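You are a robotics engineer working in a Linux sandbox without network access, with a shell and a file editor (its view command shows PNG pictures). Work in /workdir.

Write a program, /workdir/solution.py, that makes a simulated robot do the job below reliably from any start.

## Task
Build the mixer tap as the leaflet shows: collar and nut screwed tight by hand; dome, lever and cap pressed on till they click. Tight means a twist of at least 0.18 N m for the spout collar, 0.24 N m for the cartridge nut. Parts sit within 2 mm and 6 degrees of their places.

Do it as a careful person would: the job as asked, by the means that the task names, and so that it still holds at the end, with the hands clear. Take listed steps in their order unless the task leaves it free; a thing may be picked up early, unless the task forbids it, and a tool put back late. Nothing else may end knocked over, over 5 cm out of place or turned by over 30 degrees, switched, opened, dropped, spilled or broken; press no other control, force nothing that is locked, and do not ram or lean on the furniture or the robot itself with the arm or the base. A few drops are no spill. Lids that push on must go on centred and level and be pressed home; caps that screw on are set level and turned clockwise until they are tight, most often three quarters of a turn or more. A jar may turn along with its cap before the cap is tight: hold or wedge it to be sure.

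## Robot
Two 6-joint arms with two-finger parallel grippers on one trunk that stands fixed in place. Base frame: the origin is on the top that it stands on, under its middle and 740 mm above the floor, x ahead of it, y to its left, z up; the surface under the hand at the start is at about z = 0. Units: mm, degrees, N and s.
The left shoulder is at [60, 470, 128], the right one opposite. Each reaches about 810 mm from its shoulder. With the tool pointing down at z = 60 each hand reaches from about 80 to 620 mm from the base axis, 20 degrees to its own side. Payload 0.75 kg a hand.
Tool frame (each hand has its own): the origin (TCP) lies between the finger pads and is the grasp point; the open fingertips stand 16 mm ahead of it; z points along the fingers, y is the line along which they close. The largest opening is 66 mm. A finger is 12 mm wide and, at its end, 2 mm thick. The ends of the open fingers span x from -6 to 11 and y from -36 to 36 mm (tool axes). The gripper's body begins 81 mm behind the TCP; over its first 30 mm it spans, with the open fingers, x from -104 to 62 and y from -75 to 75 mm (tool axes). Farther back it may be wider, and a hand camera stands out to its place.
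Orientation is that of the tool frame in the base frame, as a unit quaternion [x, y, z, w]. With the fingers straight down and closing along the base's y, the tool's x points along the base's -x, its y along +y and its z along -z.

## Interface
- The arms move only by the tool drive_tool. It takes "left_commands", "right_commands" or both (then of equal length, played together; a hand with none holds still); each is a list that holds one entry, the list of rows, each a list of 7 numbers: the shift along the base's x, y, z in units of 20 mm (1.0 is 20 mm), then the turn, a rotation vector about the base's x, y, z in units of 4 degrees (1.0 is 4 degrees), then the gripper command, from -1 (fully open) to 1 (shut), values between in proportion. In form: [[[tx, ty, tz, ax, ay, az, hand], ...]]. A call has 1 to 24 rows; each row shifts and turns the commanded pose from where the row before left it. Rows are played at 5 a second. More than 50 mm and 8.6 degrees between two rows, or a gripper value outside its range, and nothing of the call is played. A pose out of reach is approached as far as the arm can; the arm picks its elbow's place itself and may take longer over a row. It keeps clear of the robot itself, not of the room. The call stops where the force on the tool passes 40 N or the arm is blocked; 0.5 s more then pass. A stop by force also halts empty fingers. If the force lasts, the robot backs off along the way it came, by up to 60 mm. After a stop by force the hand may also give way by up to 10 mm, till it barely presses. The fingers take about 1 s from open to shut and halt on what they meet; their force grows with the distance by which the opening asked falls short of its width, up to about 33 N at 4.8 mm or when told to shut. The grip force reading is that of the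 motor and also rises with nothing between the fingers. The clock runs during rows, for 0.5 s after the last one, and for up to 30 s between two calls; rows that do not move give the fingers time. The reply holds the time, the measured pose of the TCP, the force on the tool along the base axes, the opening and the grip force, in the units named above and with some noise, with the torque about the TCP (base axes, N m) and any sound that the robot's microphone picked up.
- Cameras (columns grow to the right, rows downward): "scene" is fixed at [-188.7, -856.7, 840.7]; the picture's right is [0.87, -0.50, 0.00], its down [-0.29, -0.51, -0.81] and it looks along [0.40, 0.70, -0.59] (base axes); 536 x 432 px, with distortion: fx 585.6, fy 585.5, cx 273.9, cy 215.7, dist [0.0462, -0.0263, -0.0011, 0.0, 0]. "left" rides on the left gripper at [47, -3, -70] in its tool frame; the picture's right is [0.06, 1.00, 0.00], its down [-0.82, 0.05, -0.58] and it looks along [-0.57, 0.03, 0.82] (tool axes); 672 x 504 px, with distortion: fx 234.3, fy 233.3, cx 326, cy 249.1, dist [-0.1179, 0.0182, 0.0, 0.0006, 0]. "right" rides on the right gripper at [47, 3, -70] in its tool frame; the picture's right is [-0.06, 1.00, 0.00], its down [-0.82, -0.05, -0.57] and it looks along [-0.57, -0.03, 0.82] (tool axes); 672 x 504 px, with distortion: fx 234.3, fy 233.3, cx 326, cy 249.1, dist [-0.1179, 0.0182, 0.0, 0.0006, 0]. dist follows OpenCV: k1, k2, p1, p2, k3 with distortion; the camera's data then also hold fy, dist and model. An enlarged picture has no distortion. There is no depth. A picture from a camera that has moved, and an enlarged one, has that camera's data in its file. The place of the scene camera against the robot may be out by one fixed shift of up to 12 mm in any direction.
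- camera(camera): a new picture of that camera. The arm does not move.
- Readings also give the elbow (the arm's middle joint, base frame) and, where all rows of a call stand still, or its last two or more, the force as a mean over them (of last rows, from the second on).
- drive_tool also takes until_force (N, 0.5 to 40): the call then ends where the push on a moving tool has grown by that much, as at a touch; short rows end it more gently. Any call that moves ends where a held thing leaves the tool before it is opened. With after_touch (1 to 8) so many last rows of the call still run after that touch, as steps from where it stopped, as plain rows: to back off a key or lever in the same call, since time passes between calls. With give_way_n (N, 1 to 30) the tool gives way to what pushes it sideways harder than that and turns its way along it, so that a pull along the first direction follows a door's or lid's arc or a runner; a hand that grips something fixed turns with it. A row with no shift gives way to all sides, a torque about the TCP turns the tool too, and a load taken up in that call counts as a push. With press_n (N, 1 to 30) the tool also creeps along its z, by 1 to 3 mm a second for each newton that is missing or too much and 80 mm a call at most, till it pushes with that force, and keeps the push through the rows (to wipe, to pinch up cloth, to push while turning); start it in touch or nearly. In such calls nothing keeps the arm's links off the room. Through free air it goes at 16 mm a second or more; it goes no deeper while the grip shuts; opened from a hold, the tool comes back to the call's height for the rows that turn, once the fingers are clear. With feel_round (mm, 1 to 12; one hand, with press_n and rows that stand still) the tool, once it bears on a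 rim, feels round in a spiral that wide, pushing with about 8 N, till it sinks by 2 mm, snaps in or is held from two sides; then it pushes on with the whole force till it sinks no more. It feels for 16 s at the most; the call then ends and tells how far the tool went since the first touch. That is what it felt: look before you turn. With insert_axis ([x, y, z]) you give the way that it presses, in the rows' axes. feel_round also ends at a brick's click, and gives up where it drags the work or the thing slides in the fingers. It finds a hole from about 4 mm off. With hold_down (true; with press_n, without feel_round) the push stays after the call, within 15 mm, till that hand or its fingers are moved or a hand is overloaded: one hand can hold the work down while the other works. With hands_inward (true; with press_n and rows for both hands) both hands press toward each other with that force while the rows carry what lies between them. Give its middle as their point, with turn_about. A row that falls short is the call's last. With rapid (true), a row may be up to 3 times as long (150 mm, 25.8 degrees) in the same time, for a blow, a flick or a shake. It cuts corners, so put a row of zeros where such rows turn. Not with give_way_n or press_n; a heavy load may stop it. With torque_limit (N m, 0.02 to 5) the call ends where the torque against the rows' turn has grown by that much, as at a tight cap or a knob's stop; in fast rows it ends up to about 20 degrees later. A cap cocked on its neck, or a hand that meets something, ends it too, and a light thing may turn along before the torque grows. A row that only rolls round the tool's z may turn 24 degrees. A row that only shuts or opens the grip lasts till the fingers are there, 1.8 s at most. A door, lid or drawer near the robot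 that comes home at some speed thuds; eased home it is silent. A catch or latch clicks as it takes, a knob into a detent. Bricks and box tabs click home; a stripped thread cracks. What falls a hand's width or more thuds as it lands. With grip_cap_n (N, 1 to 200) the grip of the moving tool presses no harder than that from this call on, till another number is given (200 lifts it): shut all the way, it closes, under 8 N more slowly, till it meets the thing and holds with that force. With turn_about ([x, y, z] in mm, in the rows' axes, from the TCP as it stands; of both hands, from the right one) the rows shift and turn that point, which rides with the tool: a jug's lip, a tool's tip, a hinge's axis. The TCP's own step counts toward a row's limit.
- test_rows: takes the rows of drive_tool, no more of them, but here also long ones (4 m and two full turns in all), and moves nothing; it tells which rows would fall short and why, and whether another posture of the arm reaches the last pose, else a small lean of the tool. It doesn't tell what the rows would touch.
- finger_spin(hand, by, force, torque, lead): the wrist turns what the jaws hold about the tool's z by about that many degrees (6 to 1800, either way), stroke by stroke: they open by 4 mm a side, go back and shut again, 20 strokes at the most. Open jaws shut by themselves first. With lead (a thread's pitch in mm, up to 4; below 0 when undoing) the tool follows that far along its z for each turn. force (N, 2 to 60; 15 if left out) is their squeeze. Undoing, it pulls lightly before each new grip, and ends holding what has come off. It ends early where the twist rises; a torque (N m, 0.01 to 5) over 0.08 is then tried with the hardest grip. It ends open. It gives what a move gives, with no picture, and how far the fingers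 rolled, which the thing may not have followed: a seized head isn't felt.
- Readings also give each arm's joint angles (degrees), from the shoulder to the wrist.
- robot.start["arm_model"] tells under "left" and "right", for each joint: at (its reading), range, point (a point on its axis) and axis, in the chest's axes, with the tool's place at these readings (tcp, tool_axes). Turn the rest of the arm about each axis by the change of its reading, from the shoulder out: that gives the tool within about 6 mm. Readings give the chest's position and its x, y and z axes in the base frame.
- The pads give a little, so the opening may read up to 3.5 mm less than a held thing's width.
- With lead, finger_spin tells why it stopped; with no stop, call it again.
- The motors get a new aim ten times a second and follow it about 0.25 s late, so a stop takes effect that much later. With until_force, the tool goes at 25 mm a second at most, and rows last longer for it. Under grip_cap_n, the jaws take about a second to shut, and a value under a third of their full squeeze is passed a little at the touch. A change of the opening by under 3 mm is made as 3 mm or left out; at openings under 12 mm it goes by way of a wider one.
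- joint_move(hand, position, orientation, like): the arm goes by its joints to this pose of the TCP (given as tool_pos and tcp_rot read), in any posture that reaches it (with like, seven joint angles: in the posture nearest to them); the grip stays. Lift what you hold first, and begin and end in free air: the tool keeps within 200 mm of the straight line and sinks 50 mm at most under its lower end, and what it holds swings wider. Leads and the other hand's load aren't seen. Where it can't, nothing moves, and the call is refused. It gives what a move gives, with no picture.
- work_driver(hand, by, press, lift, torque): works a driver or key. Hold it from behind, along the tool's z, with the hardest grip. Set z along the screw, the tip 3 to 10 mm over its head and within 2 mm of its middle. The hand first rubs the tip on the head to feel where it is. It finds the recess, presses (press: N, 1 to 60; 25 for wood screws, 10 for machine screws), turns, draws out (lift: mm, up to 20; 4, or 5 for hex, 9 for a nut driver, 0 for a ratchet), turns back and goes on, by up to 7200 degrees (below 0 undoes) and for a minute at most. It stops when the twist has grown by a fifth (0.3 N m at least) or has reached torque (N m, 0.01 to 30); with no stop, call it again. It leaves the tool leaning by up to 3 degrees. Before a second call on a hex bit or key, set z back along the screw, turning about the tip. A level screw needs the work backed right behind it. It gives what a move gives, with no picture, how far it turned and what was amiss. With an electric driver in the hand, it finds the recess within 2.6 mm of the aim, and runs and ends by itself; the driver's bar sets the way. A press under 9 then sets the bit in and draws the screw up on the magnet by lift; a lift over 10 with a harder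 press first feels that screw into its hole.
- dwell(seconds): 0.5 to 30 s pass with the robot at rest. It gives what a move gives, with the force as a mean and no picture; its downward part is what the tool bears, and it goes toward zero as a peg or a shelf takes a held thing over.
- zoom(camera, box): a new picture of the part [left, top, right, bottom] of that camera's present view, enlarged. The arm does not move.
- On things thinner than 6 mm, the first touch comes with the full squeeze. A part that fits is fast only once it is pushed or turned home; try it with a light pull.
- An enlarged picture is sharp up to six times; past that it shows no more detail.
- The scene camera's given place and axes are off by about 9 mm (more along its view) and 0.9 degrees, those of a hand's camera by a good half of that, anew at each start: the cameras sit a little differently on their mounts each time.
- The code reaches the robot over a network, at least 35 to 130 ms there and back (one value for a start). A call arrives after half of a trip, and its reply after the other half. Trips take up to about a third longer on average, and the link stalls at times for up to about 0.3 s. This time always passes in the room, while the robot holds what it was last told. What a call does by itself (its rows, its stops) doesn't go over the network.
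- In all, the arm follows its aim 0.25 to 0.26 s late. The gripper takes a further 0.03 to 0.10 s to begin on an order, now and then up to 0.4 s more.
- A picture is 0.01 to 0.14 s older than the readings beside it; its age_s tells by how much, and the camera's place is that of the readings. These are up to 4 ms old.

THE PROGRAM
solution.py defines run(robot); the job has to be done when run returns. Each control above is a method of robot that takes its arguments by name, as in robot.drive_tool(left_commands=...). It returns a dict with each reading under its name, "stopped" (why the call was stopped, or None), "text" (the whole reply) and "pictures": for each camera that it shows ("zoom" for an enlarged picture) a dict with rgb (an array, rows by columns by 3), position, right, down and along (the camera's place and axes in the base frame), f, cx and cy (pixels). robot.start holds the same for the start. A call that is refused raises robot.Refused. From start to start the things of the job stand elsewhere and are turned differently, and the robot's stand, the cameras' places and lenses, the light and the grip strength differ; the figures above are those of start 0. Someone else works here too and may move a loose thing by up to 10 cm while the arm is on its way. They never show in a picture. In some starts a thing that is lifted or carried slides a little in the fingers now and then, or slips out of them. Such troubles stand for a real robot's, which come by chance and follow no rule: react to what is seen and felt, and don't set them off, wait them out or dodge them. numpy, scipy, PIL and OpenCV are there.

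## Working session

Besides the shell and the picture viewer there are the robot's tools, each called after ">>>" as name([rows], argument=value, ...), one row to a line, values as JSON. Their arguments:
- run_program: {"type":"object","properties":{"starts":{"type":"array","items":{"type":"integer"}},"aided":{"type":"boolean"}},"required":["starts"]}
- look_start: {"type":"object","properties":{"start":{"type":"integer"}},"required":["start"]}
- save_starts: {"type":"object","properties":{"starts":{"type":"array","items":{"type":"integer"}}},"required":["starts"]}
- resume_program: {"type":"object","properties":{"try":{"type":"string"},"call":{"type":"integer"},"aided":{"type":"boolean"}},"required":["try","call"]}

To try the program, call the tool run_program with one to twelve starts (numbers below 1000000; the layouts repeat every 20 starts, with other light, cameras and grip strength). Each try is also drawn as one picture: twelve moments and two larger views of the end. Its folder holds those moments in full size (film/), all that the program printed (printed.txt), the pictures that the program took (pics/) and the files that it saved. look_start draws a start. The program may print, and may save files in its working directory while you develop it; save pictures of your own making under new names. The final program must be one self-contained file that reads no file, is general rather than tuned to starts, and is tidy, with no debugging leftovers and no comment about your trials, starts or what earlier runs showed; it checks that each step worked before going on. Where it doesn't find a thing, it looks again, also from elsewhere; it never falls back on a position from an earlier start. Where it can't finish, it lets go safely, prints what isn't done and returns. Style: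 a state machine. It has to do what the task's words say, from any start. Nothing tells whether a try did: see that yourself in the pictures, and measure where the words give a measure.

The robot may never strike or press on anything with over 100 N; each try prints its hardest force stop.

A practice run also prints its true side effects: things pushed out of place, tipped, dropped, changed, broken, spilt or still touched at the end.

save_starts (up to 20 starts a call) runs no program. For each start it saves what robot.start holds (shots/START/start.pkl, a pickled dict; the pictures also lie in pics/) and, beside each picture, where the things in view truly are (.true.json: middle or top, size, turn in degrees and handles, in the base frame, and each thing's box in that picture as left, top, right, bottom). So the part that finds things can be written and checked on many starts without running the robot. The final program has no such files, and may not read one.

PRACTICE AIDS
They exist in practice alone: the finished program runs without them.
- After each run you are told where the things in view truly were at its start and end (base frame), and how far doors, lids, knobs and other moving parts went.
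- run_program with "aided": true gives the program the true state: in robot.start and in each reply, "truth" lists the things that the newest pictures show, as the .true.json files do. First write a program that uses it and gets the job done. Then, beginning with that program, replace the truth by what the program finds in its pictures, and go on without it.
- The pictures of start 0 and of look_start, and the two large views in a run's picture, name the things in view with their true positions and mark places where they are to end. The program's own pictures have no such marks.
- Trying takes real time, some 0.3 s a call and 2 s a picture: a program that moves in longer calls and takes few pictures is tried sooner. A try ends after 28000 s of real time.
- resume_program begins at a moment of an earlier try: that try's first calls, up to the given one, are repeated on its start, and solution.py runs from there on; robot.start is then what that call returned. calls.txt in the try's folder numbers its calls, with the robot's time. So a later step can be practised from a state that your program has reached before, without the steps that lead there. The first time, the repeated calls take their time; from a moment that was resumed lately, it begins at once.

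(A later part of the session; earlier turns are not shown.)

```bash
cd /workdir && cat src/d_room.py src/e_arm.py
```

```text
# ---------------------------------------------------------------- keeping clear of things

OPEN = 66.0
BOARD_TOP = 12.0
BOARD_HALF = np.array([160.0, 400.0])
COLUMN_TOP = 163.0


class Solid:
    """A box or a cylinder along its own z."""

    def __init__(self, T, half, is_round):
        self.T, self.half, self.is_round = T, np.array(half, float), is_round

    def placed(self, T):
        return Solid(T @ self.T, self.half, self.is_round)

    def distance(self, points):
        p = np.abs((points - self.T[:3, 3]) @ self.T[:3, :3])
        if self.is_round:
            p = np.stack([np.hypot(p[..., 0], p[..., 1]), p[..., 2]], -1)
        p = p - self.half
        return np.linalg.norm(np.maximum(p, 0), axis=-1) + np.minimum(p.max(-1), 0)

    def lines(self, eye):
        """The ends of the straight edges: a box's twelve, or a cylinder's outline from an eye."""
        if self.is_round:
            seen = carry(inverse(self.T), eye)
            angle = np.degrees(np.arccos(min(1.0, self.half[0] / size(seen[:2]))))
            ends = [[self.half[0] * along(heading(seen) + side * angle) + end * self.half[1] * Z for end in (-1, 1)]
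                    for side in (-1, 1)]
        else:
            ends = [[np.roll([end, a, b], k) * self.half for end in (-1, 1)]
                    for k in range(3) for a in (-1, 1) for b in (-1, 1)]
        return carry(self.T, ends)

    def skin(self, step=12.0):
        """Points spread over the surface."""
        spans = [np.linspace(-h, h, int(2 * h / step) + 2) for h in self.half]
        if self.is_round:
            angles = np.linspace(0, 360, int(6.3 * self.half[0] / step) + 6, endpoint=False)
            points = [self.half[0] * along(a) + z * Z for a in angles for z in spans[1]]
        else:
            points = np.stack(np.meshgrid(*spans), -1).reshape(-1, 3)
            points = points[(np.abs(points) == self.half).any(1)]
        return carry(self.T, points)


def box(low, high):
    return Solid(pose(np.add(low, high) / 2), np.subtract(high, low) / 2, False)


def drum(radius, bottom, top):
    return Solid(pose((bottom + top) / 2 * Z), [radius, (top - bottom) / 2], True)


def upright_to(axis):
    """The least turn that takes z to this axis."""
    return rot(unit(np.cross(Z, axis) + 1e-9 * X) * between(Z, axis))


def rod(radius, a, b):
    run = np.subtract(b, a)
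    return Solid(pose(np.add(a, b) / 2, upright_to(run)), [radius, size(run) / 2], True)


def clearance(points, solids):
    return min((solid.distance(points).min() for solid in solids), default=np.inf)


def finger_section(z, opening):
    """A finger's span in x and y of the tool, at a depth z."""
    back = np.minimum(17.0 - z, 62.0)
    return (-1.5 - 0.39 * back, 8.5 + 0.35 * back,
            opening / 2 + 0.08 * back, opening / 2 + 3.0 + 0.40 * back)


HAND_BODY = [box([-30, -75, -125], [30, 75, -81]), box([35, -12, -95], [62, 12, -62]),
             box([-104, -28, -150], [-30, 28, -90]), box([-30, -35, -230], [30, 35, -125])]
BODY_POINTS = np.concatenate([solid.skin(22.0) for solid in HAND_BODY])


def hand_points(opening):
    points = []
    for z in (17, 9, 0, -10, -20, -32, -45, -62):
        x0, x1, y0, y1 = finger_section(z, opening)
        points += [[x, side * y, z] for x in (x0, (x0 + x1) / 2, x1) for y in (y0, y1) for side in (-1, 1)]
    return np.vstack([points, BODY_POINTS])


def clear_of_fingers(view, tool, opening, margin):
    """The mask of the pixels that the camera's own hand does not cover."""
    height, width = view.grey.shape
    pixels = np.stack(np.meshgrid(np.arange(1.5, width, 4), np.arange(1.5, height, 4)), -1)
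    rays, eye = view.rays(pixels) @ tool[:3, :3], carry(inverse(tool), view.eye)
    covered = rays[..., 2] < 0.16
    for z in np.arange(17.0 + margin, eye[2] + 4, -1.5):
        x, y = np.moveaxis(eye[:2] + rays[..., :2] * (z - eye[2]) / np.maximum(rays[..., 2:], 0.16), -1, 0)
        x0, x1, y0, y1 = finger_section(min(z, 17.0), opening)
        covered |= (x > x0 - margin) & (x < x1 + margin) & (np.abs(y) > y0 - margin) & (np.abs(y) < y1 + margin)
    free = cv2.resize((~covered).astype(np.uint8), (width, height), interpolation=cv2.INTER_NEAREST)
    return cv2.erode(free, np.ones((5, 5)), borderValue=0)


# ---------------------------------------------------------------- one arm

ROW_UNITS = np.array([20.0, 20.0, 20.0, 4.0, 4.0, 4.0])
STIFFNESS = np.array([1.07, 4.5, 5.4, 1.0, 1.8, 0.2])       # N m a degree
DROOP = np.array([0.0, 0.217, 0.25, 1.0, 1.54, 0.0])        # degrees for each N m of the arm's own weight
FRICTION = np.array([0.18, 0.62, 0.30, 0.08, 0.20, 0.17])   # degrees that a moving joint trails by
SAG = np.array([0.0, -0.1, 0.17, 0.0, 0.0, 0.0])            # degrees beyond what the arm's weight explains
PAD = np.array([3.3, 0.0, 12.0])                            # the middle of the grip, in the tool's frame
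WORK_PLACE = np.array([370.0, -30.0, 0.0])                  # in the base frame: where to look first


class Rig:
    """The robot with its newest readings, and the things round it."""

    def __init__(self, robot):
        self.robot, self.start, self.reading = robot, robot.start, robot.start
        self.parts = leaflet_parts()
        self.slab = Slab()
        self.solids = {"table": [box([-900, -900, -100], [900, 900, 0])]}
        self.arms = [Arm(self, "left"), Arm(self, "right")]

    def call(self, name, **arguments):
        try:
            reply = getattr(self.robot, name)(**arguments)
        except self.robot.Refused as refusal:
            raise Setback(f"{name} was refused: {refusal}")
        if "left_tool_pos" in reply:
            self.reading = reply
        return reply

    def tap_moved(self, change):
        """Keeps the frame on the tap: change takes the old coordinates to the new ones."""
        fixed = {"slab", "column"} | {part.name for part in self.parts if part.mounted}
        for arm in self.arms:
            arm.base = change @ arm.base
        for name in set(self.solids) - fixed:
            self.solids[name] = [solid.placed(change) for solid in self.solids[name]]
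        for part in self.parts:
            if part.T is not None and not part.mounted:
                part.T = change @ part.T

    def obstacles(self, skip=()):
        return [solid for name, solids in self.solids.items() if name not in skip for solid in solids]


def eased(count):
    """Shares of a way, one a row, that start and end gently."""
    return (1 - np.cos(np.linspace(0, np.pi, max(2, int(np.ceil(1.4 * count)) + 1) + 1)[1:])) / 2


class Arm:
    """Moves a hand to true poses: it knows the errors of its readings, and how its joints give."""

    def __init__(self, rig, hand):
        self.rig, self.hand, self.chain = rig, hand, Chain(rig.start, hand)
        self.given_mount = inverse(self.chain.tool(self.q)) @ camera_pose(rig.start["pictures"][hand])
        self.mount, self.offsets, self.base = self.given_mount, np.zeros(6), pose(-WORK_PLACE)
        self.sightings = []
        self.aim = None
        self.trim = np.zeros(6)
        self.way = np.zeros(6)
        self.jaws = OPEN
        self.cargo = np.zeros((0, 3))
        self.held = None

    # what the arm knows of itself

    def reads(self, name):
        return np.array(self.rig.reading[f"{self.hand}_{name}"], float)

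    @property
    def other(self):
        return next(arm for arm in self.rig.arms if arm is not self)

    @property
    def q(self):
        q = self.reads("joint angles")[JOINTS]
        T, slopes = self.chain.slopes(q)
        return q + solve(slopes[:3], self.reads("tool_pos") - T[:3, 3], 3.0)

    @property
    def tool(self):
        return self.tool_at(self.q)

    @property
    def shoulder(self):
        return carry(self.base, self.chain.points[1])

    def tool_at(self, q):
        return self.base @ self.chain.tool(q + self.offsets)

    def slopes(self, q, point=np.zeros(3)):
        slopes = self.chain.slopes(q + self.offsets, point)[1]
        return np.vstack([self.base[:3, :3] @ slopes[:3], self.base[:3, :3] @ slopes[3:]])

    def posture(self, T, near=None):
        """The joint angles for a true pose; None unless the arm reaches it with ease."""
        T = inverse(self.base) @ T
        if not 220 < self.chain.stretch(T) < REACH - 2:
            return None
        if near is None:
            near = np.array([-heading(T[:3, 3] - 200 * T[:3, 2] - self.chain.points[1]), 15, 80, 0, 60, 0])
        q = self.chain.joints(T, near + self.offsets)
        if q is None:
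            return None
        q = wrap(q + [0, 0, 0, 180, -2 * q[4], 180] if q[4] < 0 else q) - self.offsets
        inside = (q > self.chain.limits[:, 0] + 6).all() and (q < self.chain.limits[:, 1] - 6).all()
        at_ease = q[4] > 18 and abs(q[3]) < 115 and self.chain.stretch(self.chain.tool(q)) < REACH + 5
        return q if inside and at_ease else None

    def calibrate(self):
        """Fits the joints' offsets, the arm's stand and the camera's mount to the slab's sightings."""
        def parts(x):
            return x[:6], moved(pose(-WORK_PLACE), x[6:12]), moved(self.given_mount, x[12:])

        def misses(x):
            offsets, base, mount = parts(x)
            errors = [base @ self.chain.tool(q + offsets) @ mount @ inverse(seen) for q, seen in self.sightings]
            return np.ravel([np.r_[carry(E, SLAB_TOP * Z) - SLAB_TOP * Z, 4 * rotvec(E[:3, :3])] for E in errors]) / 0.2

        spread = np.array([2, 2, 2, 3, 3, 3, 200, 200, 5, 0.5, 0.5, 30, 8, 8, 8, 0.5, 0.5, 0.5])
        x = descend(misses, 1 / spread, (np.inf, np.inf, 10, 4, 4))
        self.offsets, self.base, self.mount = parts(x)
        return np.median(np.abs(misses(x))) * 0.2

    def solids(self):
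        """The room that this arm takes up."""
        T, points, _ = self.chain.frames(self.q + self.offsets)
        points = carry(self.base, points)
        hand = HAND_BODY + [box([-28, -60, -81], [32, 60, -30]), box([-15, -48, -30], [22, 48, 18])]
        return ([solid.placed(self.base @ T) for solid in hand]
                + [rod(45, points[a], points[b]) for a, b in ((0, 1), (1, 2), (2, 4))])

    def outline(self, q, opening=None):
        """Points on the hand, on what it carries and on the forearm."""
        T, points, _ = self.chain.frames(q + self.offsets)
        forearm = points[2] + np.outer(np.linspace(0, 1, 6), points[4] - points[2])
        hand = np.vstack([hand_points(self.jaws if opening is None else opening), self.cargo])
        return carry(self.base, np.vstack([carry(T, hand)] + [forearm + 30 * d for d in (X, -X, Y, -Y, -Z)]))

    # moving

    def take_command(self):
        """Sets the commanded pose to a known one, in free air."""
        place, turn = self.reads("tool_pos") + 12 * Z, self.reads("tcp_rot")
        self.rig.call("joint_move", hand=self.hand, position=place.tolist(), orientation=turn.tolist(),
                      like=self.reads("joint angles").tolist())
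        self.aim = pose(place, quaternion_matrix(turn))

    def give(self, q, point, force):
        """How far each joint yields when a point of the tool exerts a force."""
        return np.degrees(self.slopes(q, point)[:3]).T @ force / 1000 / STIFFNESS

    def command(self, q):
        """The joint angles to ask for, so that the joints come to rest at q."""
        return q - self.chain.weight(q) * DROOP + SAG + self.trim + FRICTION * self.way

    def play(self, steps, **options):
        """Plays changes of the commanded pose, one a row; gives the sounds that were heard."""
        grip, sounds = 1 - 2 * self.jaws / OPEN, ""
        rows = [[*(step / ROW_UNITS).tolist(), grip] for step in steps]
        for step in steps:
            self.aim = moved(self.aim, step)
        for first in range(0, len(rows), 24):
            reply = self.rig.call("drive_tool", **{self.hand + "_commands": [rows[first:first + 24]]}, **options)
            sounds += reply["text"]
            if reply["stopped"]:
                self.aim = pose(self.reads("tool_pos"), quaternion_matrix(self.reads("tcp_rot")))
                raise Stopped(f"the {self.hand} arm stopped: {reply['stopped']}")
        return sounds

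    def send(self, commands, rest=0, wait=0, **options):
        """Plays commanded joint angles, one a row, with still rows before and after."""
        steps, aim = [np.zeros(6)] * wait, self.aim
        for command in commands:
            step = gap(self.chain.tool(command), aim)
            pieces = int(max(size(step[:3]) / 48, size(step[3:]) / 8.4)) + 1
            steps, aim = steps + [step / pieces] * pieces, moved(aim, step)
        return self.play(steps + [np.zeros(6)] * rest, **options)

    def nudge(self, shift, rows=2, rest=1, **options):
        """Shifts the commanded pose without turning it, which the arm follows most closely."""
        step = np.r_[self.base[:3, :3].T @ shift, 0, 0, 0] / rows
        return self.play([step] * rows + [np.zeros(6)] * rest, **options)

    def follow(self, postures, rest=2, pushes=None, point=PAD, **options):
        """Goes through these joint angles, one a row, making up for sag and friction.

        pushes holds, for each row, the force with which a point of the tool is to press down.
        """
        before, commands = self.q, []
        for k, q in enumerate(postures):
            self.way, before = np.where(np.abs(q - before) > 0.004, np.sign(q - before), self.way), q
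            commands.append(self.command(q) + (0 if pushes is None else self.give(q, point, -pushes[k] * Z)))
        return self.send(commands, rest, **options)

    def postures(self, poses):
        """The joint angles for each of a run of poses that begins where the tool is."""
        found = [self.q]
        for T in poses:
            found.append(self.posture(T, found[-1]))
            if found[-1] is None:
                raise Setback(f"the {self.hand} arm can't reach along its way")
        return found[1:]

    def glide(self, goal, step=8.0, **how):
        """Goes straight to a pose, by about step mm a row."""
        start = self.tool
        way = gap(goal, start)
        shares = eased(max(size(way[:3]), 4 * size(way[3:])) / step)
        return self.follow(self.postures(moved(start, share * way) for share in shares), **how)

    def _lifted(self, q, height):
        """A posture this much higher, drawn in toward the shoulder as far as needed."""
        T = raised(self.tool_at(q), height)
        inward = unit((self.shoulder - T[:3, 3]) * [1, 1, 0])
        postures = (self.posture(shifted(T, back * inward), q) for back in range(0, int(height) + 1, 15))
        return next((found for found in postures if found is not None), None)

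    def _leg(self, a, b, step):
        """The joint angles between two postures: along a straight way if the arm can keep to one."""
        way = gap(self.tool_at(b), self.tool_at(a))
        shares = eased(max(size(way[:3]), 5 * size(way[3:]), 4 * np.abs(b - a).max()) / step)
        plain = [a + share * (b - a) for share in shares]
        straight = [self.posture(moved(self.tool_at(a), share * way), q) for share, q in zip(shares, plain)]
        return straight if all(p is not None and np.abs(p - q).max() < 25 for p, q in zip(straight, plain)) else plain

    def route(self, goal, skip=(), margin=14.0):
        """The legs of a way to a posture that keeps clear of everything; None if there is none."""
        solids, ends = self.rig.obstacles(skip) + self.other.solids(), (self.q, goal)
        tight = np.array([[solid.distance(points).min() - 2.5 for solid in solids] for points in map(self.outline, ends)])
        places = np.array([self.tool_at(q)[:3, 3] for q in ends])

        def is_clear(a, b):
            for q in self._leg(a, b, 16):
                away = np.linalg.norm((self.tool_at(q)[:3, 3] - places)[:, :2], axis=1, keepdims=True)
                points, needs = self.outline(q), np.minimum((tight + away / 6).min(0), margin)
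                if any(solid.distance(points).min() < need for solid, need in zip(solids, needs)):
                    return False
            return True

        for level in (-np.inf, places[:, 2].max(), 130, 180, 230, 280, 330):
            corners = [self._lifted(q, level - z) if level > z + 5 else q for q, z in zip(ends, places[:, 2])]
            if all(corner is not None for corner in corners):
                corners = [ends[0], *corners, goal]
                legs = [(a, b) for a, b in zip(corners, corners[1:]) if a is not b]
                if all(is_clear(a, b) for a, b in legs):
                    return legs
        return None

    def travel(self, goal, skip=(), step=34.0, rest=2):
        legs = None if goal is None else self.route(goal, skip)
        if legs is None:
            raise Setback(f"the {self.hand} arm finds no free way")
        self.trim = np.zeros(6)
        self.follow([q for a, b in legs for q in self._leg(a, b, step)], rest)

    def come_down(self, goal, point, within, drop=12.0, tries=4):
        """Brings a point of the tool down onto its place in shrinking steps, so that no joint turns back."""
        place = carry(goal, point)
        q = self.posture(goal, self.q)
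        if q is None:
            raise Setback(f"the {self.hand} arm can't reach its place")
        slopes = self.slopes(q, point)
        side = unit(slopes[:3, 0])
        side *= np.sign(np.linalg.solve(slopes, np.r_[-Z, 0, 0, 0])[0] + 1e-9)
        self.glide(shifted(goal, (drop + 5) * Z - 4 * side), 6, rest=0)
        self.glide(shifted(goal, (drop - 2) * Z - 2.5 * side), 6, rest=1)
        for _ in range(tries):
            miss = place - carry(self.tool, point)
            for _ in range(7):
                if miss[2] > -within[1]:
                    break
                share = 0.6 if miss[2] < -4 else 0.9
                self.nudge(miss - (1 - share) * (miss[2] * Z + max(0, miss @ side) * side))
                miss = place - carry(self.tool, point)
                say('        miss', miss, 'side', round(miss @ side, 2))
            if size(miss[:2]) < within[0] and abs(miss[2]) < 2 * within[1]:
                self.way = np.sign(np.linalg.solve(slopes, np.r_[0.3 * side - Z, 0, 0, 0]))
                self.trim += self.chain.joints(self.aim, q) - self.command(self.q)
                return True
            self.nudge(miss + (drop + 12) * Z - 8 * side, rest=0)
            self.nudge(-14 * Z + 5.5 * side, rows=3)
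        return False

    def set_jaws(self, opening, rest=7, **options):
        self.jaws = opening
        return self.send([], rest, **options)

    # seeing

    def _view(self, picture):
        q = self.chain.joints(camera_pose(picture) @ inverse(self.given_mount), self.q)
        view = View(picture, self.tool_at(q) @ self.mount)
        view.q, view.arm = q, self
        view.free = clear_of_fingers(view, self.tool_at(q), float(self.reads("opening")), 1.0)
        return view

    def picture(self):
        return self._view(self.rig.call("camera", camera=self.hand)["pictures"][self.hand])

    def close_up(self, points):
        """An enlarged picture of these points."""
        lens = View(self.rig.start["pictures"][self.hand], self.tool @ self.mount)
        pixels, full = lens.pixels(points), np.array(lens.grey.shape[::-1])
        extent = full * np.clip(((pixels.max(0) - pixels.min(0)) / full).max(), 1 / 6, 1)
        corner = np.clip((pixels.max(0) + pixels.min(0) - extent) / 2, 0, full - extent)
        frame = np.r_[corner, corner + extent].astype(int).tolist()
        return self._view(self.rig.call("zoom", camera=self.hand, box=frame)["pictures"]["zoom"])

    def facing(self, target, distance, yaw, lean, roll=0.0, aside=12.0):
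        """The tool's pose that has a target in clear view, just past the fingertips."""
        R = hand_axes(yaw, lean) @ rot(roll * Z)
        return pose(target - R @ (self.mount[:3, 3] + distance * rot(-aside * Y) @ Z), R)
```

```bash
cd /workdir && cat src/f_survey.py src/g_shape.py src/h_parts.py
```

```text
# ---------------------------------------------------------------- finding the tap and calibrating on it

SURVEY = [(0, 30, 0, 330), (45, 40, 25, 300), (-35, 45, -20, 290),
          (-45, 10, 30, 260), (10, 5, -35, 290), (55, 12, -10, 250)]    # yaw, lean, roll, distance


def bearing(arm, place):
    return heading(place - arm.shoulder)


def rest_posture(arm):
    """Up near the shoulder, out of the other arm's way."""
    yaw = 0.55 * bearing(arm, np.zeros(3))
    return arm.posture(pose(arm.shoulder * [1, 1, 0] + 270 * along(yaw) + 250 * Z, hand_axes(yaw, 10)))


def park(arm):
    goal = rest_posture(arm)
    if np.abs(goal - arm.q).max() > 8:
        arm.travel(goal, rest=0)


def survey_views(arm, target):
    """Pictures of a place from well above it, with the wrist turned this way and that."""
    views, inward = [], -np.sign(bearing(arm, target))
    for yaw, lean, roll, distance in SURVEY:
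        for ease in range(0, 30, 5):
            T = arm.facing(target, distance, bearing(arm, target) + inward * yaw * (1 - ease / 60), lean + ease, roll)
            q = arm.posture(raised(T, max(0, 215 - T[2, 3])))
            if q is not None and arm.route(q) is not None:
                arm.travel(q, rest=5)
                views.append(arm.picture())
                break
    return views


def survey(rig):
    """Finds the tap, and learns where each hand and its camera truly are."""
    rig.solids["unseen"] = [box([-200, -450, 0], [200, 450, 110]), box([-120, -150, 0], [120, 150, 175]),
                            box([210, -450, 0], [600, 450, 290])]
    views = []
    for arm in rig.arms:
        arm.take_command()
    for target in ([0, 0, SLAB_TOP], [-60, 110, SLAB_TOP], [-60, -110, SLAB_TOP]):
        for arm in rig.arms:
            park(arm.other)
            views += survey_views(arm, np.array(target))
        if calibrate_on_slab(rig, views):
            del rig.solids["unseen"]
            rig.solids["board"] = [box([*-BOARD_HALF, 0], [*BOARD_HALF, BOARD_TOP])]
            rig.solids["slab"] = [box([*-SLAB_HALF, 0], [*SLAB_HALF, SLAB_TOP])]
            rig.solids["column"] = [drum(26, SLAB_TOP, 90), drum(22.5, 90, COLUMN_TOP)]
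            return views
    raise Setback("the tap body was not found")


def calibrate_on_slab(rig, views):
    for arm in rig.arms:
        own = [view for view in views if view.arm is arm]
        lit = blur(np.sort([view.grey for view in own], 0)[-2], 1) > 75 if len(own) > 1 else False
        for view in own:
            view.T = arm.tool_at(view.q) @ arm.mount
            view.free = cv2.erode(np.uint8(lit), np.ones((7, 7)), borderValue=0)
    if not rig.slab.learn(views):
        return False
    for arm in rig.arms:
        for _ in range(2):
            own = [view for view in views if view.arm is arm]
            arm.sightings = [(view.q, view.T) for view in own if rig.slab.locate(view, 24) is not None]
            if len(arm.sightings) < 2 or arm.calibrate() > 0.5:
                return False
            for view in own:
                view.T = arm.tool_at(view.q) @ arm.mount
                view.free = clear_of_fingers(view, arm.tool_at(view.q), OPEN, 1.0)
    return all(len(arm.sightings) >= 5 for arm in rig.arms)


def follow_tap(rig, view):
    """Moves the frame along with the tap, if this picture shows enough of the slab."""
    believed, top = view.T, COLUMN_TOP * Z
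    if rig.slab.locate(view, 24) is None:
        return False
    error = view.T @ inverse(believed)
    change = pose((carry(error, top) - top) * [1, 1, 0], rot(heading(error[:3, 0]) * Z))
    say('   tap moved', change[:2, 3], round(heading(error[:3, 0]), 2), 'tilt', rotvec(error[:3, :3])[:2], 'dz', round((carry(error, top) - top)[2], 2))
    rig.tap_moved(change)
    view.T = change @ believed
    return True


# ---------------------------------------------------------------- fitting a part's edges to pictures

class Shape:
    """The edges of a part: a turned body (its section as radius, height) and rods or bars on it."""

    def __init__(self, section, extras=(), skip=()):
        self.section, self.extras = np.array(section, float), list(extras)
        runs = np.roll(self.section, -1, 0) - self.section
        bends = np.array([between(np.r_[a, 0], np.r_[b, 0]) for a, b in zip(np.roll(runs, 1, 0), runs)])
        self.circles = [(r, z) for (r, z), bend in zip(self.section, bends) if bend > 30 and r > 1 and (r, z) not in skip]
        self.walls = [(a + share * run, unit([run[1], -run[0]])) for a, run in zip(self.section, runs) if run[1] > 0
                      for share in (np.arange(int(size(run) / 2.5) + 1) + 0.5) / (int(size(run) / 2.5) + 1)]
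        self.radius, self.low, self.high = self.section[:, 0].max(), self.section[:, 1].min(), self.section[:, 1].max()
        body = np.zeros((int(10 * (self.high - self.low)) + 21, int(10 * self.radius) + 21), np.uint8)
        outline = np.round((self.section - [0, self.low]) * 10 + 10).astype(np.int32)
        self.body = cv2.erode(cv2.fillPoly(body, [outline], 1), np.ones((3, 3)))
        self.solids = [drum(self.radius, self.low, self.high)] + self.extras
        self.skin = np.vstack([solid.skin(10.0) for solid in self.solids])
        self.middle = (self.skin.min(0) + self.skin.max(0)) / 2

    def contains(self, points):
        row = np.clip((points[..., 2] - self.low) * 10 + 10.5, 0, self.body.shape[0] - 1).astype(int)
        column = np.clip(np.hypot(points[..., 0], points[..., 1]) * 10 + 10.5, 12, self.body.shape[1] - 1).astype(int)
        return np.any([self.body[row, column] > 0] + [extra.distance(points) < -0.3 for extra in self.extras], 0)

    def edges(self, eye):
        """Points on the edges that show from an eye in the part's own frame, and their normals."""
        points, runs = [], []
        for r, z in self.circles:
            angles = np.radians(np.linspace(0, 360, int(2 * r) + 8, endpoint=False))
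            points.append(np.c_[r * np.cos(angles), r * np.sin(angles), np.full_like(angles, z)])
            runs.append(np.c_[-np.sin(angles), np.cos(angles), 0 * angles])
        for (r, z), (out, up) in self.walls:
            cosine = (r - up * (eye[2] - z) / out) / (size(eye[:2]) + 1e-9)
            for angle in np.degrees(np.arccos(cosine)) * np.array([-1, 1]) if abs(cosine) < 1 else ():
                way = along(heading(eye) + angle)
                points.append([r * way + z * Z])
                runs.append([np.cross(out * way + up * Z, eye - r * way - z * Z)])
        for extra in self.extras:
            for a, b in extra.lines(eye):
                shares = np.linspace(0.04, 0.96, int(size(b - a) / 3) + 2)
                points.append(a + np.outer(shares, b - a))
                runs.append(np.tile(b - a, (len(shares), 1)))
        points, runs = np.vstack(points), np.vstack(runs)
        rays = unit(eye - points)
        shown = ~self.contains(points[:, None] + rays[:, None] * np.geomspace(0.4, 90, 44)[:, None]).any(1)
        return points[shown], unit(np.cross(runs, rays))[shown]


def visible_edges(shape, T, view, screens):
    """The part's edges that neither the fingers nor other solids hide from a view."""
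    points, normals = shape.edges(carry(inverse(T), view.eye))
    points, normals = carry(T, points), normals @ T[:3, :3].T
    shown = view.shows(view.pixels(points))
    if screens:
        samples = points[:, None] + unit(view.eye - points)[:, None] * np.geomspace(2, 120, 24)[:, None]
        for solid in screens:
            shown &= solid.distance(samples).min(1) > 0
    return points[shown], normals[shown]


def edge_strength(view, points, normals, offsets):
    """How sharp an edge the picture has at each offset along the normals, from 0 to 1."""
    runs = unit(np.cross(normals, view.eye - points))
    pixel = size(view.eye - points.mean(0)) / view.f[0]
    step = offsets[1] - offsets[0]
    extra = int(np.ceil(4 * pixel / step)) + 1
    line = points[:, None] + normals[:, None] * (offsets[0] + step * np.arange(-extra, len(offsets) + extra))[:, None]
    colours = sum(view.read(view.tones, view.pixels(line + runs[:, None] * s)) for s in (-0.8, -0.27, 0.27, 0.8)) / 4
    fine, broad = (gaussian_filter1d(colours, max(0.5, width * pixel / step), 1, order=1) for width in (0.7, 2.0))
    sharp = np.maximum(np.linalg.norm(fine, axis=-1) - np.linalg.norm(broad, axis=-1), 0)[:, extra:-extra] * pixel / step
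    return sharp / (sharp + 0.012)


class Evidence:
    """The edges that pictures have near those of a part in a supposed pose."""

    def __init__(self, shape, views, T, span, screens):
        self.step = max(0.08, span / 50)
        self.offsets = np.arange(-span, span, self.step)
        found = [(view, *visible_edges(shape, T, view, screens)) for view in views]
        found = [(points, normals, edge_strength(view, points, normals, self.offsets))
                 for view, points, normals in found if len(points) > 5]
        self.count = sum(len(points) for points, _, _ in found)
        if found:
            points, normals, self.strength = (np.vstack(column) for column in zip(*found))
            self.slopes = np.c_[normals, np.radians(np.cross(points - T[:3, 3], normals))]

    def _look_up(self, table, steps):
        cells = np.round((steps @ self.slopes.T - self.offsets[0]) / self.step).astype(int)
        return table[np.arange(self.count), np.clip(cells, 0, len(self.offsets) - 1)]

    def draw_in(self, steps, widths, before, spread):
        """Lets each of many small changes of the pose settle on the nearest edges."""
        squares = (self.slopes[:, :, None] * self.slopes[:, None]).reshape(-1, 36)
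        for width in widths:
            mass, moment = (gaussian_filter1d(self.strength * factor, width / self.step, 1, mode="constant") * 2.5 * width
                            for factor in (1, self.offsets))
            aims, weights = moment / (mass + 1e-9), mass / (mass + 0.08) / (3 * width) ** 2
            for _ in range(3):
                weight = self._look_up(weights, steps)
                pull = (weight * self._look_up(aims, steps)) @ self.slopes - before / spread ** 2
                steps = np.linalg.solve((weight @ squares).reshape(-1, 6, 6) + np.diag(spread ** -2), pull[..., None])[..., 0]
        return steps

    def scores(self, steps):
        near = maximum_filter1d(self.strength, 2 * round(0.3 / self.step) + 1, 1)
        return self._look_up(near, steps).mean(1) - near.mean() / 2


class Fit:
    """The pose near a guess at which a part's edges agree best with the pictures.

    spread tells how far off the guess may be along each axis (mm) and about it (degrees).
    """

    def __init__(self, shape, views, guess, spread=(2, 2, 2, 3, 3, 3), screens=()):
        self.T, self.score, self.count = guess, 0.0, 0
        spread = np.array(spread, float)
        reach = spread[:3].max() + np.radians(spread[3:].max()) * shape.radius / 2
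        evidence = Evidence(shape, views, guess, 2.5 * reach + 1.5, screens)
        if not evidence.count:
            return
        chance, steps, best = np.random.default_rng(0), np.zeros((1, 6)), -np.inf
        for scatter, width in ((1.1, max(0.6, reach / 4)), (0.7, 0.7), (0.6, 0.5), (0.4, 0.5)):
            tries = steps[chance.integers(len(steps), size=160)] + chance.normal(size=(160, 6)) * spread * scatter
            steps = evidence.draw_in(np.vstack([steps, tries]), np.geomspace(width, 0.35, 3), np.zeros(6), 2 * spread)
            merits, kept = evidence.scores(steps) - 0.004 * np.square(steps / spread).sum(1), []
            for _ in range(6):
                kept.append(steps[merits.argmax()])
                merits[np.abs((steps - kept[-1]) @ evidence.slopes.T).mean(1) < 0.3] = -np.inf
            steps = np.array(kept)
        for total in steps[:3]:
            T = moved(guess, total)
            for widths in ((0.6, 0.45, 0.35), (0.3, 0.25)):
                close = Evidence(shape, views, T, 3.0, screens)
                if not close.count:
                    break
                step = close.draw_in(np.zeros((1, 6)), widths, total, 2 * spread)
                T, total, score = moved(T, step[0]), total + step[0], float(close.scores(step)[0])
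            else:
                merit = score - 0.004 * np.square(total / spread).sum()
                if merit > best:
                    self.T, self.score, self.count, best = T, score, close.count, merit


# ---------------------------------------------------------------- the parts

def tube(inner, outer, bottom, top, chamfer):
    return [(inner + chamfer, bottom), (outer, bottom), (outer, top - chamfer), (outer - chamfer, top),
            (inner + chamfer, top), (inner, top - chamfer), (inner, bottom + chamfer)]


COLUMN = Shape([(0, 116), (0, 50), (29, 50), (29, 54), (26, 54), (26, 90), (22, 90), (22, 161.8), (20.8, 163),
                (19.2, 163), (18, 161.8), (18, 116)])
RING = Shape(tube(22.4, 26, 0, 5, 0.8))
SPOUT = Shape(tube(22.4, 26, 0, 48, 1.0),
              [rod(10.3, [-26, 0, 21], [-148, 0, 65.5]), drum(13, 42, 82).placed(pose(-160 * X))])
COLLAR = Shape(tube(22.4, 26.1, 0, 14, 0.9))
CARTRIDGE = Shape([(0, 4.7), (17.5, 4.7), (17.5, 39), (12, 39), (12, 63.4), (0, 63.4)],
                  [box([-4.3, -4.3, 63.4], [4.3, 4.3, 87])])
NUT = Shape([(12.4, 0), (17.4, 0), (17.4, 11.3), (20.6, 11.3), (20.6, 21.2), (19.8, 22), (13.4, 22), (12.4, 21)])
DOME = Shape([(23.3, 0), (26, 0), (26, 12), (25.7, 14.1), (24.9, 16), (23.7, 17.7), (22, 18.9), (20.1, 19.7), (18, 20),
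              (13.6, 20), (13.6, 17.4), (23.3, 17.4)])
LEVER = Shape([(0, 0), (19, 0), (19, 24.5), (17, 26.5), (4.8, 26.5), (3.8, 25.5), (3.8, 20), (0, 20)],
              [Solid(pose([-58.4, 0, 29], rot(12 * Y)), [44, 7.9, 3], False)])
CAP = Shape([(0, 0), (9.5, 0), (9.5, 7.9), (8, 9.4), (0, 9.4)])


class Part:
    """A part, with what the leaflet says of it and where it is believed to be.

    seat and entry are the heights of its own origin when it is home and when it first meets the tap;
    grip is the height on it where the pads go, and turn its angle when home (None if that is free).
    """

    def __init__(self, name, shape, seat, entry, grip, width, turn=None, lift=20.0, twist=None):
        self.name, self.shape, self.seat, self.entry = name, shape, seat, entry
        self.grip, self.width, self.turn, self.lift, self.twist = grip, width, turn, lift, twist
        self.T, self.mounted = None, False

    def solids(self):
        return [solid.placed(self.T) for solid in self.shape.solids]

    def at(self, height, turn=0.0):
        """Its pose on the tap's axis."""
        return pose(height * Z, rot((turn if self.turn is None else self.turn) * Z))


def leaflet_parts():
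    return [Part("lower slide ring", RING, 90, 163, 2.5, 52),
            Part("spout", SPOUT, 95, 163, 42, 52, turn=0, lift=62),
            Part("upper slide ring", RING, 143, 163, 2.5, 52),
            Part("collar", COLLAR, 148.5, 163, 9.5, 52, twist=0.18),
            Part("cartridge", CARTRIDGE, 113.5, 163, 60, 24, turn=-90),
            Part("nut", NUT, 153, 200, 19, 41, twist=0.24),
            Part("dome", DOME, 163, 200, 9.5, 52),
            Part("lever", LEVER, 183, 200, 14, 38, turn=0, lift=35),
            Part("cap", CAP, 209.5, 214.5, 6.5, 19)]
```

```bash
cd /workdir && cat src/j_handle.py src/l_screw.py src/z_dev.py exp/common.py
```

```text
# ---------------------------------------------------------------- taking and setting parts

def grasp_pose(part, T, yaw, lean):
    """The tool's pose that holds a part standing at T."""
    R = upright_to(T[:3, 2]) @ hand_axes(yaw, lean)
    return pose(carry(T, part.grip * Z) - R @ PAD, R)


def strain(arm, q):
    """How awkward a posture is."""
    stretch = arm.chain.stretch(arm.chain.tool(q))
    return (q[3] / 60) ** 2 + (max(0, 50 - q[4]) / 20) ** 2 + (max(0, stretch - 540) / 30) ** 2


def cost_at(arm, T, opening, solids, least):
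    """The strain of holding the tool there, and of being near things; infinite if it won't do."""
    q = arm.posture(T)
    if q is None:
        return np.inf
    room = clearance(carry(T, hand_points(opening)), solids)
    return strain(arm, q) + (max(0, least + 5 - room) / 4) ** 2 if room > least else np.inf


def setting_turn(arm, part, held):
    """The cost and the best angle for setting a part that is held so in the tool."""
    solids = arm.rig.solids["slab"] + [drum(min(18, part.width / 2 - 6), SLAB_TOP, COLUMN_TOP)]
    inward = bearing(arm, np.zeros(3)) - heading((inverse(held))[:3, 1]) + 90
    turns = [part.turn] if part.turn is not None else inward + np.arange(-45, 46, 15)
    return min((sum(cost_at(arm, part.at(height, turn) @ inverse(held), part.width, solids, 2)
                    for height in (part.entry + 24, part.seat + 5)) / 2, turn) for turn in turns)


def plan_grasp(rig, part, arms=None, leans=range(15, 56, 5), yaws=range(-90, 91, 15)):
    """The arm and the tool's pose to take a part with, so that it can also be set on the tap."""
    around = rig.obstacles([part.name, part.name + " stand"]) + part.solids()[1:]
    plans = []
    for arm in arms or rig.arms:
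        for lean in leans:
            for yaw in bearing(arm, part.T[:3, 3]) + np.array(yaws):
                T = grasp_pose(part, part.T, yaw, lean)
                cost = (lean / 35) ** 2 + cost_at(arm, T, min(OPEN, part.width + 16), around, 1)
                if cost < np.inf and arm.posture(raised(T, part.lift + 15)) is not None:
                    plans.append((cost, arm, T))
    plans = sorted(plans, key=lambda plan: plan[0])
    best = (np.inf, None, None)
    for cost, arm, T in plans:
        if cost < best[0]:
            cost += setting_turn(arm, part, inverse(T) @ part.T)[0]
            best = min(best, (cost, arm, T), key=lambda plan: plan[0])
    return best[1:]


def viewpoint(arm, target, distance, yaws=(0, -30, 30, -60, 60), leans=(10, 20, 30, 40, 50)):
    """A posture from which this hand's camera has the target in clear view; None if there is none."""
    solids = arm.rig.obstacles() + arm.other.solids()
    options = []
    for lean in leans:
        for yaw in yaws:
            for farther in (0, 50, 100):
                T = arm.facing(target, distance + farther, bearing(arm, target) + yaw, lean)
                q = arm.posture(T)
                if q is not None and clearance(arm.outline(q), solids) > 20:
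                    options.append((strain(arm, q) / 3 + abs(lean - leans[0]) / 15 + abs(yaw - yaws[0]) / 30 + farther / 40, q))
                    break
    return next((q for _, q in sorted(options, key=lambda option: option[0])[:6] if arm.route(q)), None)


def frame_for(shape, T, margin):
    return (carry(T, shape.skin)[::3, None] + margin * np.vstack([np.eye(3), -np.eye(3)])).reshape(-1, 3)


# ---------------------------------------------------------------- turning a part on the tap

STROKE_LEAN = 22.0
PITCH = 1.5
THREAD_LENGTH = 4.2


def hand_yaw(T):
    return wrap(heading(T[:3, 1]) - 90)


class Winder:
    """Turns a part that sits on the tap about the tap's axis, stroke by stroke."""

    def __init__(self, arm, part, height):
        self.arm, self.part, self.height = arm, part, height
        self.ahead = bearing(arm, np.zeros(3))
        self.half = next((half for half in range(58, 10, -4)
                          if all(arm.posture(raised(self.hold(side * half), 5)) is not None for side in (-1, 1))), 10)
        self.bias = np.zeros(3)

    def hold(self, swing):
        """The tool's pose on the part, swung aside from the line from the shoulder."""
        return grasp_pose(self.part, self.part.at(self.height), self.ahead + swing, STROKE_LEAN)

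    @property
    def swing(self):
        return wrap(hand_yaw(self.arm.tool) - self.ahead)

    def reach(self):
        """Brings the open hand down round the part."""
        self.arm.jaws = min(OPEN, self.part.width + 15)
        self.arm.travel(self.arm.posture(raised(self.hold(0), 22)), rest=0)
        self.arm.glide(self.hold(0), 6, rest=0)

    def regrip(self, swing):
        """Opens, swings round and closes squarely, since a grip off the middle drags the tap along."""
        arm, start = self.arm, self.swing
        arm.jaws, arm.trim = min(OPEN, self.part.width + 15), np.zeros(6)
        swings = start + (swing - start) * eased(abs(swing - start) / 9.2)
        arm.follow(arm.postures(shifted(self.hold(angle), self.bias) for angle in swings), rest=1, wait=1)
        self.bias += 0.7 * (carry(self.hold(swing), PAD) - carry(arm.tool, PAD))
        follow_tap(arm.rig, arm.picture())
        for _ in range(3):
            miss = carry(self.hold(swing), PAD) - carry(arm.tool, PAD)
            say('   regrip', len(arm.rig.robot.log) - 1, round(swing), miss, 'bias', self.bias, 'home', arm.rig.solids['board'][0].T[:2, 3])
            if size(miss[:2]) < 1.5 and abs(miss[2]) < 2.0:
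                break
            arm.nudge(miss)
        arm.set_jaws(0, rest=2)
        say('   closed', carry(arm.tool, PAD), arm.reads('contact_force'), arm.reads('opening'))
        if abs(arm.reads("opening") - self.part.width + 1.5) > 3:
            raise Setback(f"the {self.part.name} is not between the fingers")

    def turn(self, angle, **options):
        """Turns the hand as it stands; tells whether it got all the way."""
        arm, start = self.arm, self.arm.tool
        try:
            arm.follow(arm.postures(turned(start, share * angle * Z, np.zeros(3))
                                    for share in eased(abs(angle) / 9.2)), rest=0, **options)
        except Stopped:
            return False
        finally:
            say('   turned', round(wrap(hand_yaw(arm.tool) - hand_yaw(start)), 1), carry(arm.tool, PAD), 'F', arm.reads('contact_force'), 'M', arm.reads('wrist_torque'))
        return True

    def is_tight(self):
        """Turns on by small steps while bearing down on the tap, and feels whether the twist builds up."""
        if self.swing < 40 - self.half:
            self.regrip(20.0)
        arm, start, twists = self.arm, self.arm.tool, []
        for step in range(1, 14):
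            arm.follow(arm.postures([turned(start, -3 * step * Z, np.zeros(3))]), 1, [min(8, 2 * step)])
            twists.append(float(arm.reads("wrist_torque")[2]))
            say('   tighten', step, round(wrap(hand_yaw(arm.tool) - hand_yaw(start)), 1), 'F', arm.reads('contact_force'), 'M', arm.reads('wrist_torque'), 'J6', round(lag(arm)[5], 2))
            if step > 1 and min(twists[-2:]) > self.part.twist + 0.16 or step > 5 and max(twists[-3:]) < 0.16:
                break
        arm.follow([arm.q], rest=1)
        return min(twists[-2:]) > self.part.twist + 0.12

    def screw(self):
        """Runs the part down its thread till it is tight."""
        for _ in range(int(2.2 * 360 * THREAD_LENGTH / PITCH / (2 * self.half))):
            self.regrip(self.half)
            if not self.turn(-2 * self.half, torque_limit=0.28) and self.is_tight():
                return
            self.height = max(self.part.seat, self.height - (self.half - self.swing) / 360 * PITCH)
        raise Setback(f"the {self.part.name} does not get tight")


# ================================================================ development only
import pickle, time, traceback
np.set_printoptions(precision=2, suppress=True, linewidth=170)
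LOG = open('log.txt', 'w')
def say(*a):
    print(*a, file=LOG, flush=True)
class Rec:
    def __init__(s, robot):
        s._r = robot; s.start = robot.start; s.Refused = robot.Refused; s.log = [('start', {}, s._lite(robot.start))]; s.notes = []
    def _lite(s, r):
        r = dict(r); r['pictures'] = {k: {a: b for a, b in p.items() if a != 'rgb'} for k, p in r.get('pictures', {}).items()}; return r
    def __getattr__(s, n):
        def f(**kw):
            r = getattr(s._r, n)(**kw); s.log.append((n, kw, s._lite(r)))
            t = [l for l in r['text'].split('\n') if l and not l.startswith(('left', 'right', 'chest', 'time_s', 'taken', 'truth'))]
            if t and n not in ('camera', 'zoom'): say('   #', len(s.log) - 1, n, ' | '.join(t)[:300])
            return r
        return f
    def dump(s): pickle.dump(s.log, open('log.pkl', 'wb')); pickle.dump(s.notes, open('notes.pkl', 'wb'))
VIEWS = []
_old_view = Arm._view
def _new_view(self, picture):
    v = _old_view(self, picture); VIEWS.append((len(self.rig.robot.log) - 1, v, self.tool_at(v.q), float(self.reads('opening')))); return v
Arm._view = _new_view
def dump_views(rig):
    pickle.dump(dict(views={i: dict(T=v.T, q=v.q, hand=v.arm.hand, tool=v.T @ inverse(v.arm.mount), opening=o) for i, v, T, o in VIEWS},
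                     arms={a.hand: dict(offsets=a.offsets, base=a.base, mount=a.mount, sightings=a.sightings, trim=a.trim) for a in rig.arms},
                     slab=(rig.slab.image, rig.slab.known)), open('state.pkl', 'wb'))
def truth(rig, name):
    for n, kw, r in rig.robot.log[::-1]:
        t = [t for t in r.get('truth') or [] if t['name'] == name]
        if t: return t
def origin(rig):
    return np.array([*[t for t in rig.robot.start['truth'] if t['name'] == 'tap body'][0]['centre'][:2], 0.])
def run(robot):
    robot = Rec(robot); rig = Rig(robot)
    try: main(rig)
    except Exception: print(traceback.format_exc()[-900:]); say(traceback.format_exc())
    finally: robot.dump(); dump_views(rig)
import os, collections
TIMES = collections.Counter()
_old_call = Rig.call
def _new_call(self, name, **kw):
    t = time.time()
    try: return _old_call(self, name, **kw)
    finally: TIMES[name] += time.time() - t; TIMES['n_' + name] += 1
Rig.call = _new_call
RESUME = None
def checkpoint(rig, name):
    n = len(rig.robot.log) - 1 + (rig.calls0 if hasattr(rig, 'calls0') else 0)
    d = dict(n=n, start={k: v for k, v in rig.start.items()}, slab=(rig.slab.image, rig.slab.known),
             solids={k: [(s.T, s.half, s.is_round) for s in v] for k, v in rig.solids.items()},
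             arms=[{k: v for k, v in a.__dict__.items() if k not in ('rig', 'chain')} for a in rig.arms],
             parts=[{k: v for k, v in p.__dict__.items() if k in ('T', 'mounted')} for p in rig.parts], extra=getattr(rig, 'extra', None), reading=rig.robot._lite(rig.reading))
    pickle.dump(d, open(f'ck_{name}.pkl', 'wb')); say('CHECKPOINT', name, 'call', n, 'time', rig.reading['time_s'], 'real', round(time.time() - T0))
def restore(robot, path):
    d = pickle.load(open(path, 'rb')); now = robot.start; robot.start = d['start']; rig = Rig(robot); rig.calls0 = d['n']
    rig.reading = now if 'left_tool_pos' in now else d['reading']
    rig.slab.image, rig.slab.known = d['slab']; rig.solids = {k: [Solid(*s) for s in v] for k, v in d['solids'].items()}
    for a, s in zip(rig.arms, d['arms']): a.__dict__.update(s)
    for p, s in zip(rig.parts, d['parts']): p.__dict__.update(s)
    rig.extra = d['extra']
    return rig
def origin(rig):
    return np.array([*[t for t in rig.start['truth'] if t['name'] == 'tap body'][0]['centre'][:2], 0.])
T0 = time.time()
def run(robot):
    robot = Rec(robot); rig = restore(robot, RESUME) if RESUME else Rig(robot)
    try: main(rig)
    except Exception: print(traceback.format_exc()[-600:]); say(traceback.format_exc())
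    finally: robot.dump(); dump_views(rig); say('real', round(time.time() - T0), 'cpu', round(time.process_time()), {k: round(v) for k, v in TIMES.items()})
NAMES = {'lower slide ring': 'slide ring', 'upper slide ring': 'slide ring', 'spout': 'tap spout', 'collar': 'spout collar', 'cartridge': 'tap cartridge', 'nut': 'cartridge nut', 'dome': 'dome cover', 'lever': 'tap lever', 'cap': 'lever cap'}
def from_truth(rig):
    o = origin(rig)
    for p in rig.parts:
        ts = sorted([t for t in rig.start['truth'] if t['name'] == NAMES[p.name]], key=lambda t: t['centre'][0]); t = ts[-1] if p.name.startswith('upper') else ts[0]
        c = np.array(t['centre']) - o; R = np.eye(3)
        if p.name == 'spout': R = rot(-1.7 * Y)
        if p.name == 'lever': R = rot(-2.5 * Y)
        if p.name == 'cartridge': R = rot(t['yaw'] * Z) @ rot(10.4 * X)
        mid = p.shape.middle if p.name not in ('cap', 'cartridge') else np.array([0, 0, 2. if p.name == 'cap' else 43.5])
        p.T = pose(c - R @ mid, R); rig.solids[p.name] = p.solids()
    leaflet_truth(rig)
    rig.solids['nest'] = [box([-55, -185, 0], [-5, -135, 24])]
def st(T): return np.r_[T[:3, 3], rotvec(T[:3, :3])]
def tell(arm, tag, part=None):
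    say(f'{tag:12s}', len(arm.rig.robot.log) - 1, 'part' if part else 'tool', st(arm.tool @ arm.held) if part else st(arm.tool), 'F', arm.reads('contact_force'), 'M', arm.reads('wrist_torque'), 'open', arm.reads('opening'), arm.reads('grasp_force'))
def examine(arm, part, **kw):
    arm.travel(viewpoint(arm, carry(part.T, part.shape.middle), 170, **kw), rest=4)
    v = arm.close_up(frame_for(part.shape, part.T, 10)); f = Fit(part.shape, [v], part.T, (2, 2, 0.7, 1, 1, 2))
    say('examine', part.name, gap(f.T, part.T), round(f.score, 2), f.count); part.T = f.T; arm.rig.solids[part.name] = part.solids()
def take(rig, part, **kw):
    t = time.time(); arm, T = plan_grasp(rig, part, **kw); say('plan', part.name, arm.hand, heading(T[:3, 1]) - 90, between(T[:3, 2], -Z), round(time.time() - t, 1))
    held = inverse(T) @ part.T; arm.jaws = OPEN
    if kw.get('park', size(arm.other.tool[:2, 3] - part.T[:2, 3]) < 260): park(arm.other)
    examine(arm, part); T = part.T @ inverse(held)
    arm.jaws = min(OPEN, part.width + 16)
    up = part.shape.high - part.grip + 18
    arm.travel(arm.posture(raised(T, up)), rest=0)
    ok = arm.come_down(T, PAD, (1.2, 0.8), drop=up - 5); say('  miss', gap(T, arm.tool), ok)
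    arm.set_jaws(0, rest=5); arm.held = inverse(arm.tool) @ part.T; tell(arm, 'closed', part)
    del rig.solids[part.name]
    arm.glide(raised(arm.tool, part.lift), 5, rest=3); tell(arm, 'lifted', part)
    arm.cargo = carry(arm.held, part.shape.skin)
    in_hand(arm, part)
    return arm
def in_hand(arm, part):
    T = arm.tool @ arm.held; v = arm.close_up(frame_for(part.shape, T, 6)); tool = v.T @ inverse(arm.mount)
    c = Fit(COLUMN, [v], np.eye(4), (1, 1, 1, .05, .05, .05), screens=[drum(27, *(T[2, 3] + np.array([part.shape.low, part.shape.high])))] if part.shape is not RING else ()) if size(T[:2, 3]) < 20 else None
    if c: say('  column', c.T[:3, 3], round(c.score, 2), c.count)
    f = Fit(part.shape, [v], tool @ arm.held, (1.5, 1.5, 1.5, 3, 3, 2)); held = inverse(tool) @ f.T
    say('in hand', part.name, gap(held, arm.held), round(f.score, 2), f.count); arm.held = held
def watch(arm, part, go=True):
    o = arm.other
    if go and size(o.tool[:2, 3]) > 200:
        q = viewpoint(o, np.array([0, 0, 130.]), 230, leans=(40, 50, 30), yaws=(0, -30, 30))
        o.travel(q, rest=4)
    v = o.close_up(np.array([[x, y, z] for x in (-40, 40) for y in (-40, 40) for z in (80, 230)]))
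    if part is not None:
        T = arm.tool @ arm.held; f = Fit(part.shape, [v], T, screens=arm.rig.solids['column'][:1] + [drum(21.5, 90, 163)]); say('  watch', st(f.T), 'vs own', gap(f.T, T), round(f.score, 2))
def hover(arm, part, ahead=None):
    rig = arm.rig
    turn = setting_turn(arm, part, arm.held)[1]; say('turn', turn)
    if ahead is not None: turn = bearing(arm, np.zeros(3)) + ahead - yaw_of(inverse(arm.held))
    goal = lambda z: part.at(z, turn) @ inverse(arm.held)
    arm.travel(arm.posture(goal(part.entry + 14)), step=22, rest=3); tell(arm, 'over', part); follow_tap(rig, arm.picture()); in_hand(arm, part)
    return goal
def let_go(arm, part, back=45):
    part.T = arm.tool @ arm.held; part.mounted = True
    arm.set_jaws(min(OPEN, part.width + 16), rest=6); arm.cargo = np.zeros((0, 3)); tell(arm, 'opened')
    arm.rig.solids[part.name] = part.solids(); withdraw(arm)

def lag(arm):
    return arm.chain.joints(arm.aim, arm.q) - arm.q

def withdraw(arm):
    T = arm.tool; way = unit(-T[:3, 2] + 0.3 * unit((arm.shoulder - T[:3, 3]) * [1, 1, 0]) * 0)
    for back in range(20, 120, 5):
        if clearance(carry(shifted(T, back * way), hand_points(arm.jaws)), arm.rig.obstacles()) > 16: break
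    arm.glide(shifted(T, back * way), 10, rest=0)
def yaw_of(T): return heading(T[:3, 1]) - 90
def leaflet_truth(rig):
    t = [t for t in rig.start['truth'] if t['name'] == 'mixer tap leaflet'][0]; R = rot((t['yaw'] + 90) * Z)
    foot = pose((np.array(t['centre']) - origin(rig)) * [1, 1, 0] - 96.5 * R[:, 0], R @ rot(36 * Y))
    rig.solids['leaflet'] = [box([0, -215, -60], [100, 215, 335]).placed(foot)]
def press(arm, part, forces):
    T = arm.tool; P = T @ arm.held; q = arm.posture(shifted(T, -P[:3, 3] * [1, 1, 0]), arm.q); last = 0; point = arm.held[:3, 3]
    for f in forces:
        fs = np.linspace(last, f, 4)[1:]; last = f
        try: arm.follow([q] * 3, 2, fs, point)
        finally: tell(arm, f'press {f}', part)
def enter(arm, part, goal, z, depth=6):
    ok = arm.come_down(goal(z + 2), arm.held[:3, 3], (0.6, 0.8)); tell(arm, f'hover {ok}', part)
    arm.nudge(-(depth + 2) * Z, rows=4); tell(arm, 'entered', part)
def tr(rig, *names):
    for n in names: say('   truth', n, [(t['centre'], t['yaw'], t['tilt'], t['foot_top_z']) for t in truth(rig, n) or []])
TIP = np.array([8.0, 0, 17])
def thumb(arm, part, top, opening, forces, yaw=0):
    R = hand_axes(bearing(arm, np.zeros(3)) + yaw, 25); T = pose(top * Z - R @ TIP, R)
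    arm.glide(raised(arm.tool, top + 16 - carry(arm.tool, TIP)[2]), 6, rest=0); arm.jaws = opening; arm.glide(raised(T, 16), 8, rest=0)
    arm.come_down(raised(T, 1.5), TIP, (1.2, 1.0)); q = arm.posture(T, arm.q); last = 0
    for f in forces:
        fs = np.linspace(last, f, 4)[1:]; last = f
        try: arm.follow([q] * 3, 1, fs, TIP)
        finally: say('thumb', f, carry(arm.tool, TIP), 'F', arm.reads('contact_force'), 'M', arm.reads('wrist_torque'), arm.reads('opening'))
    arm.glide(raised(T, 25), 6)
```

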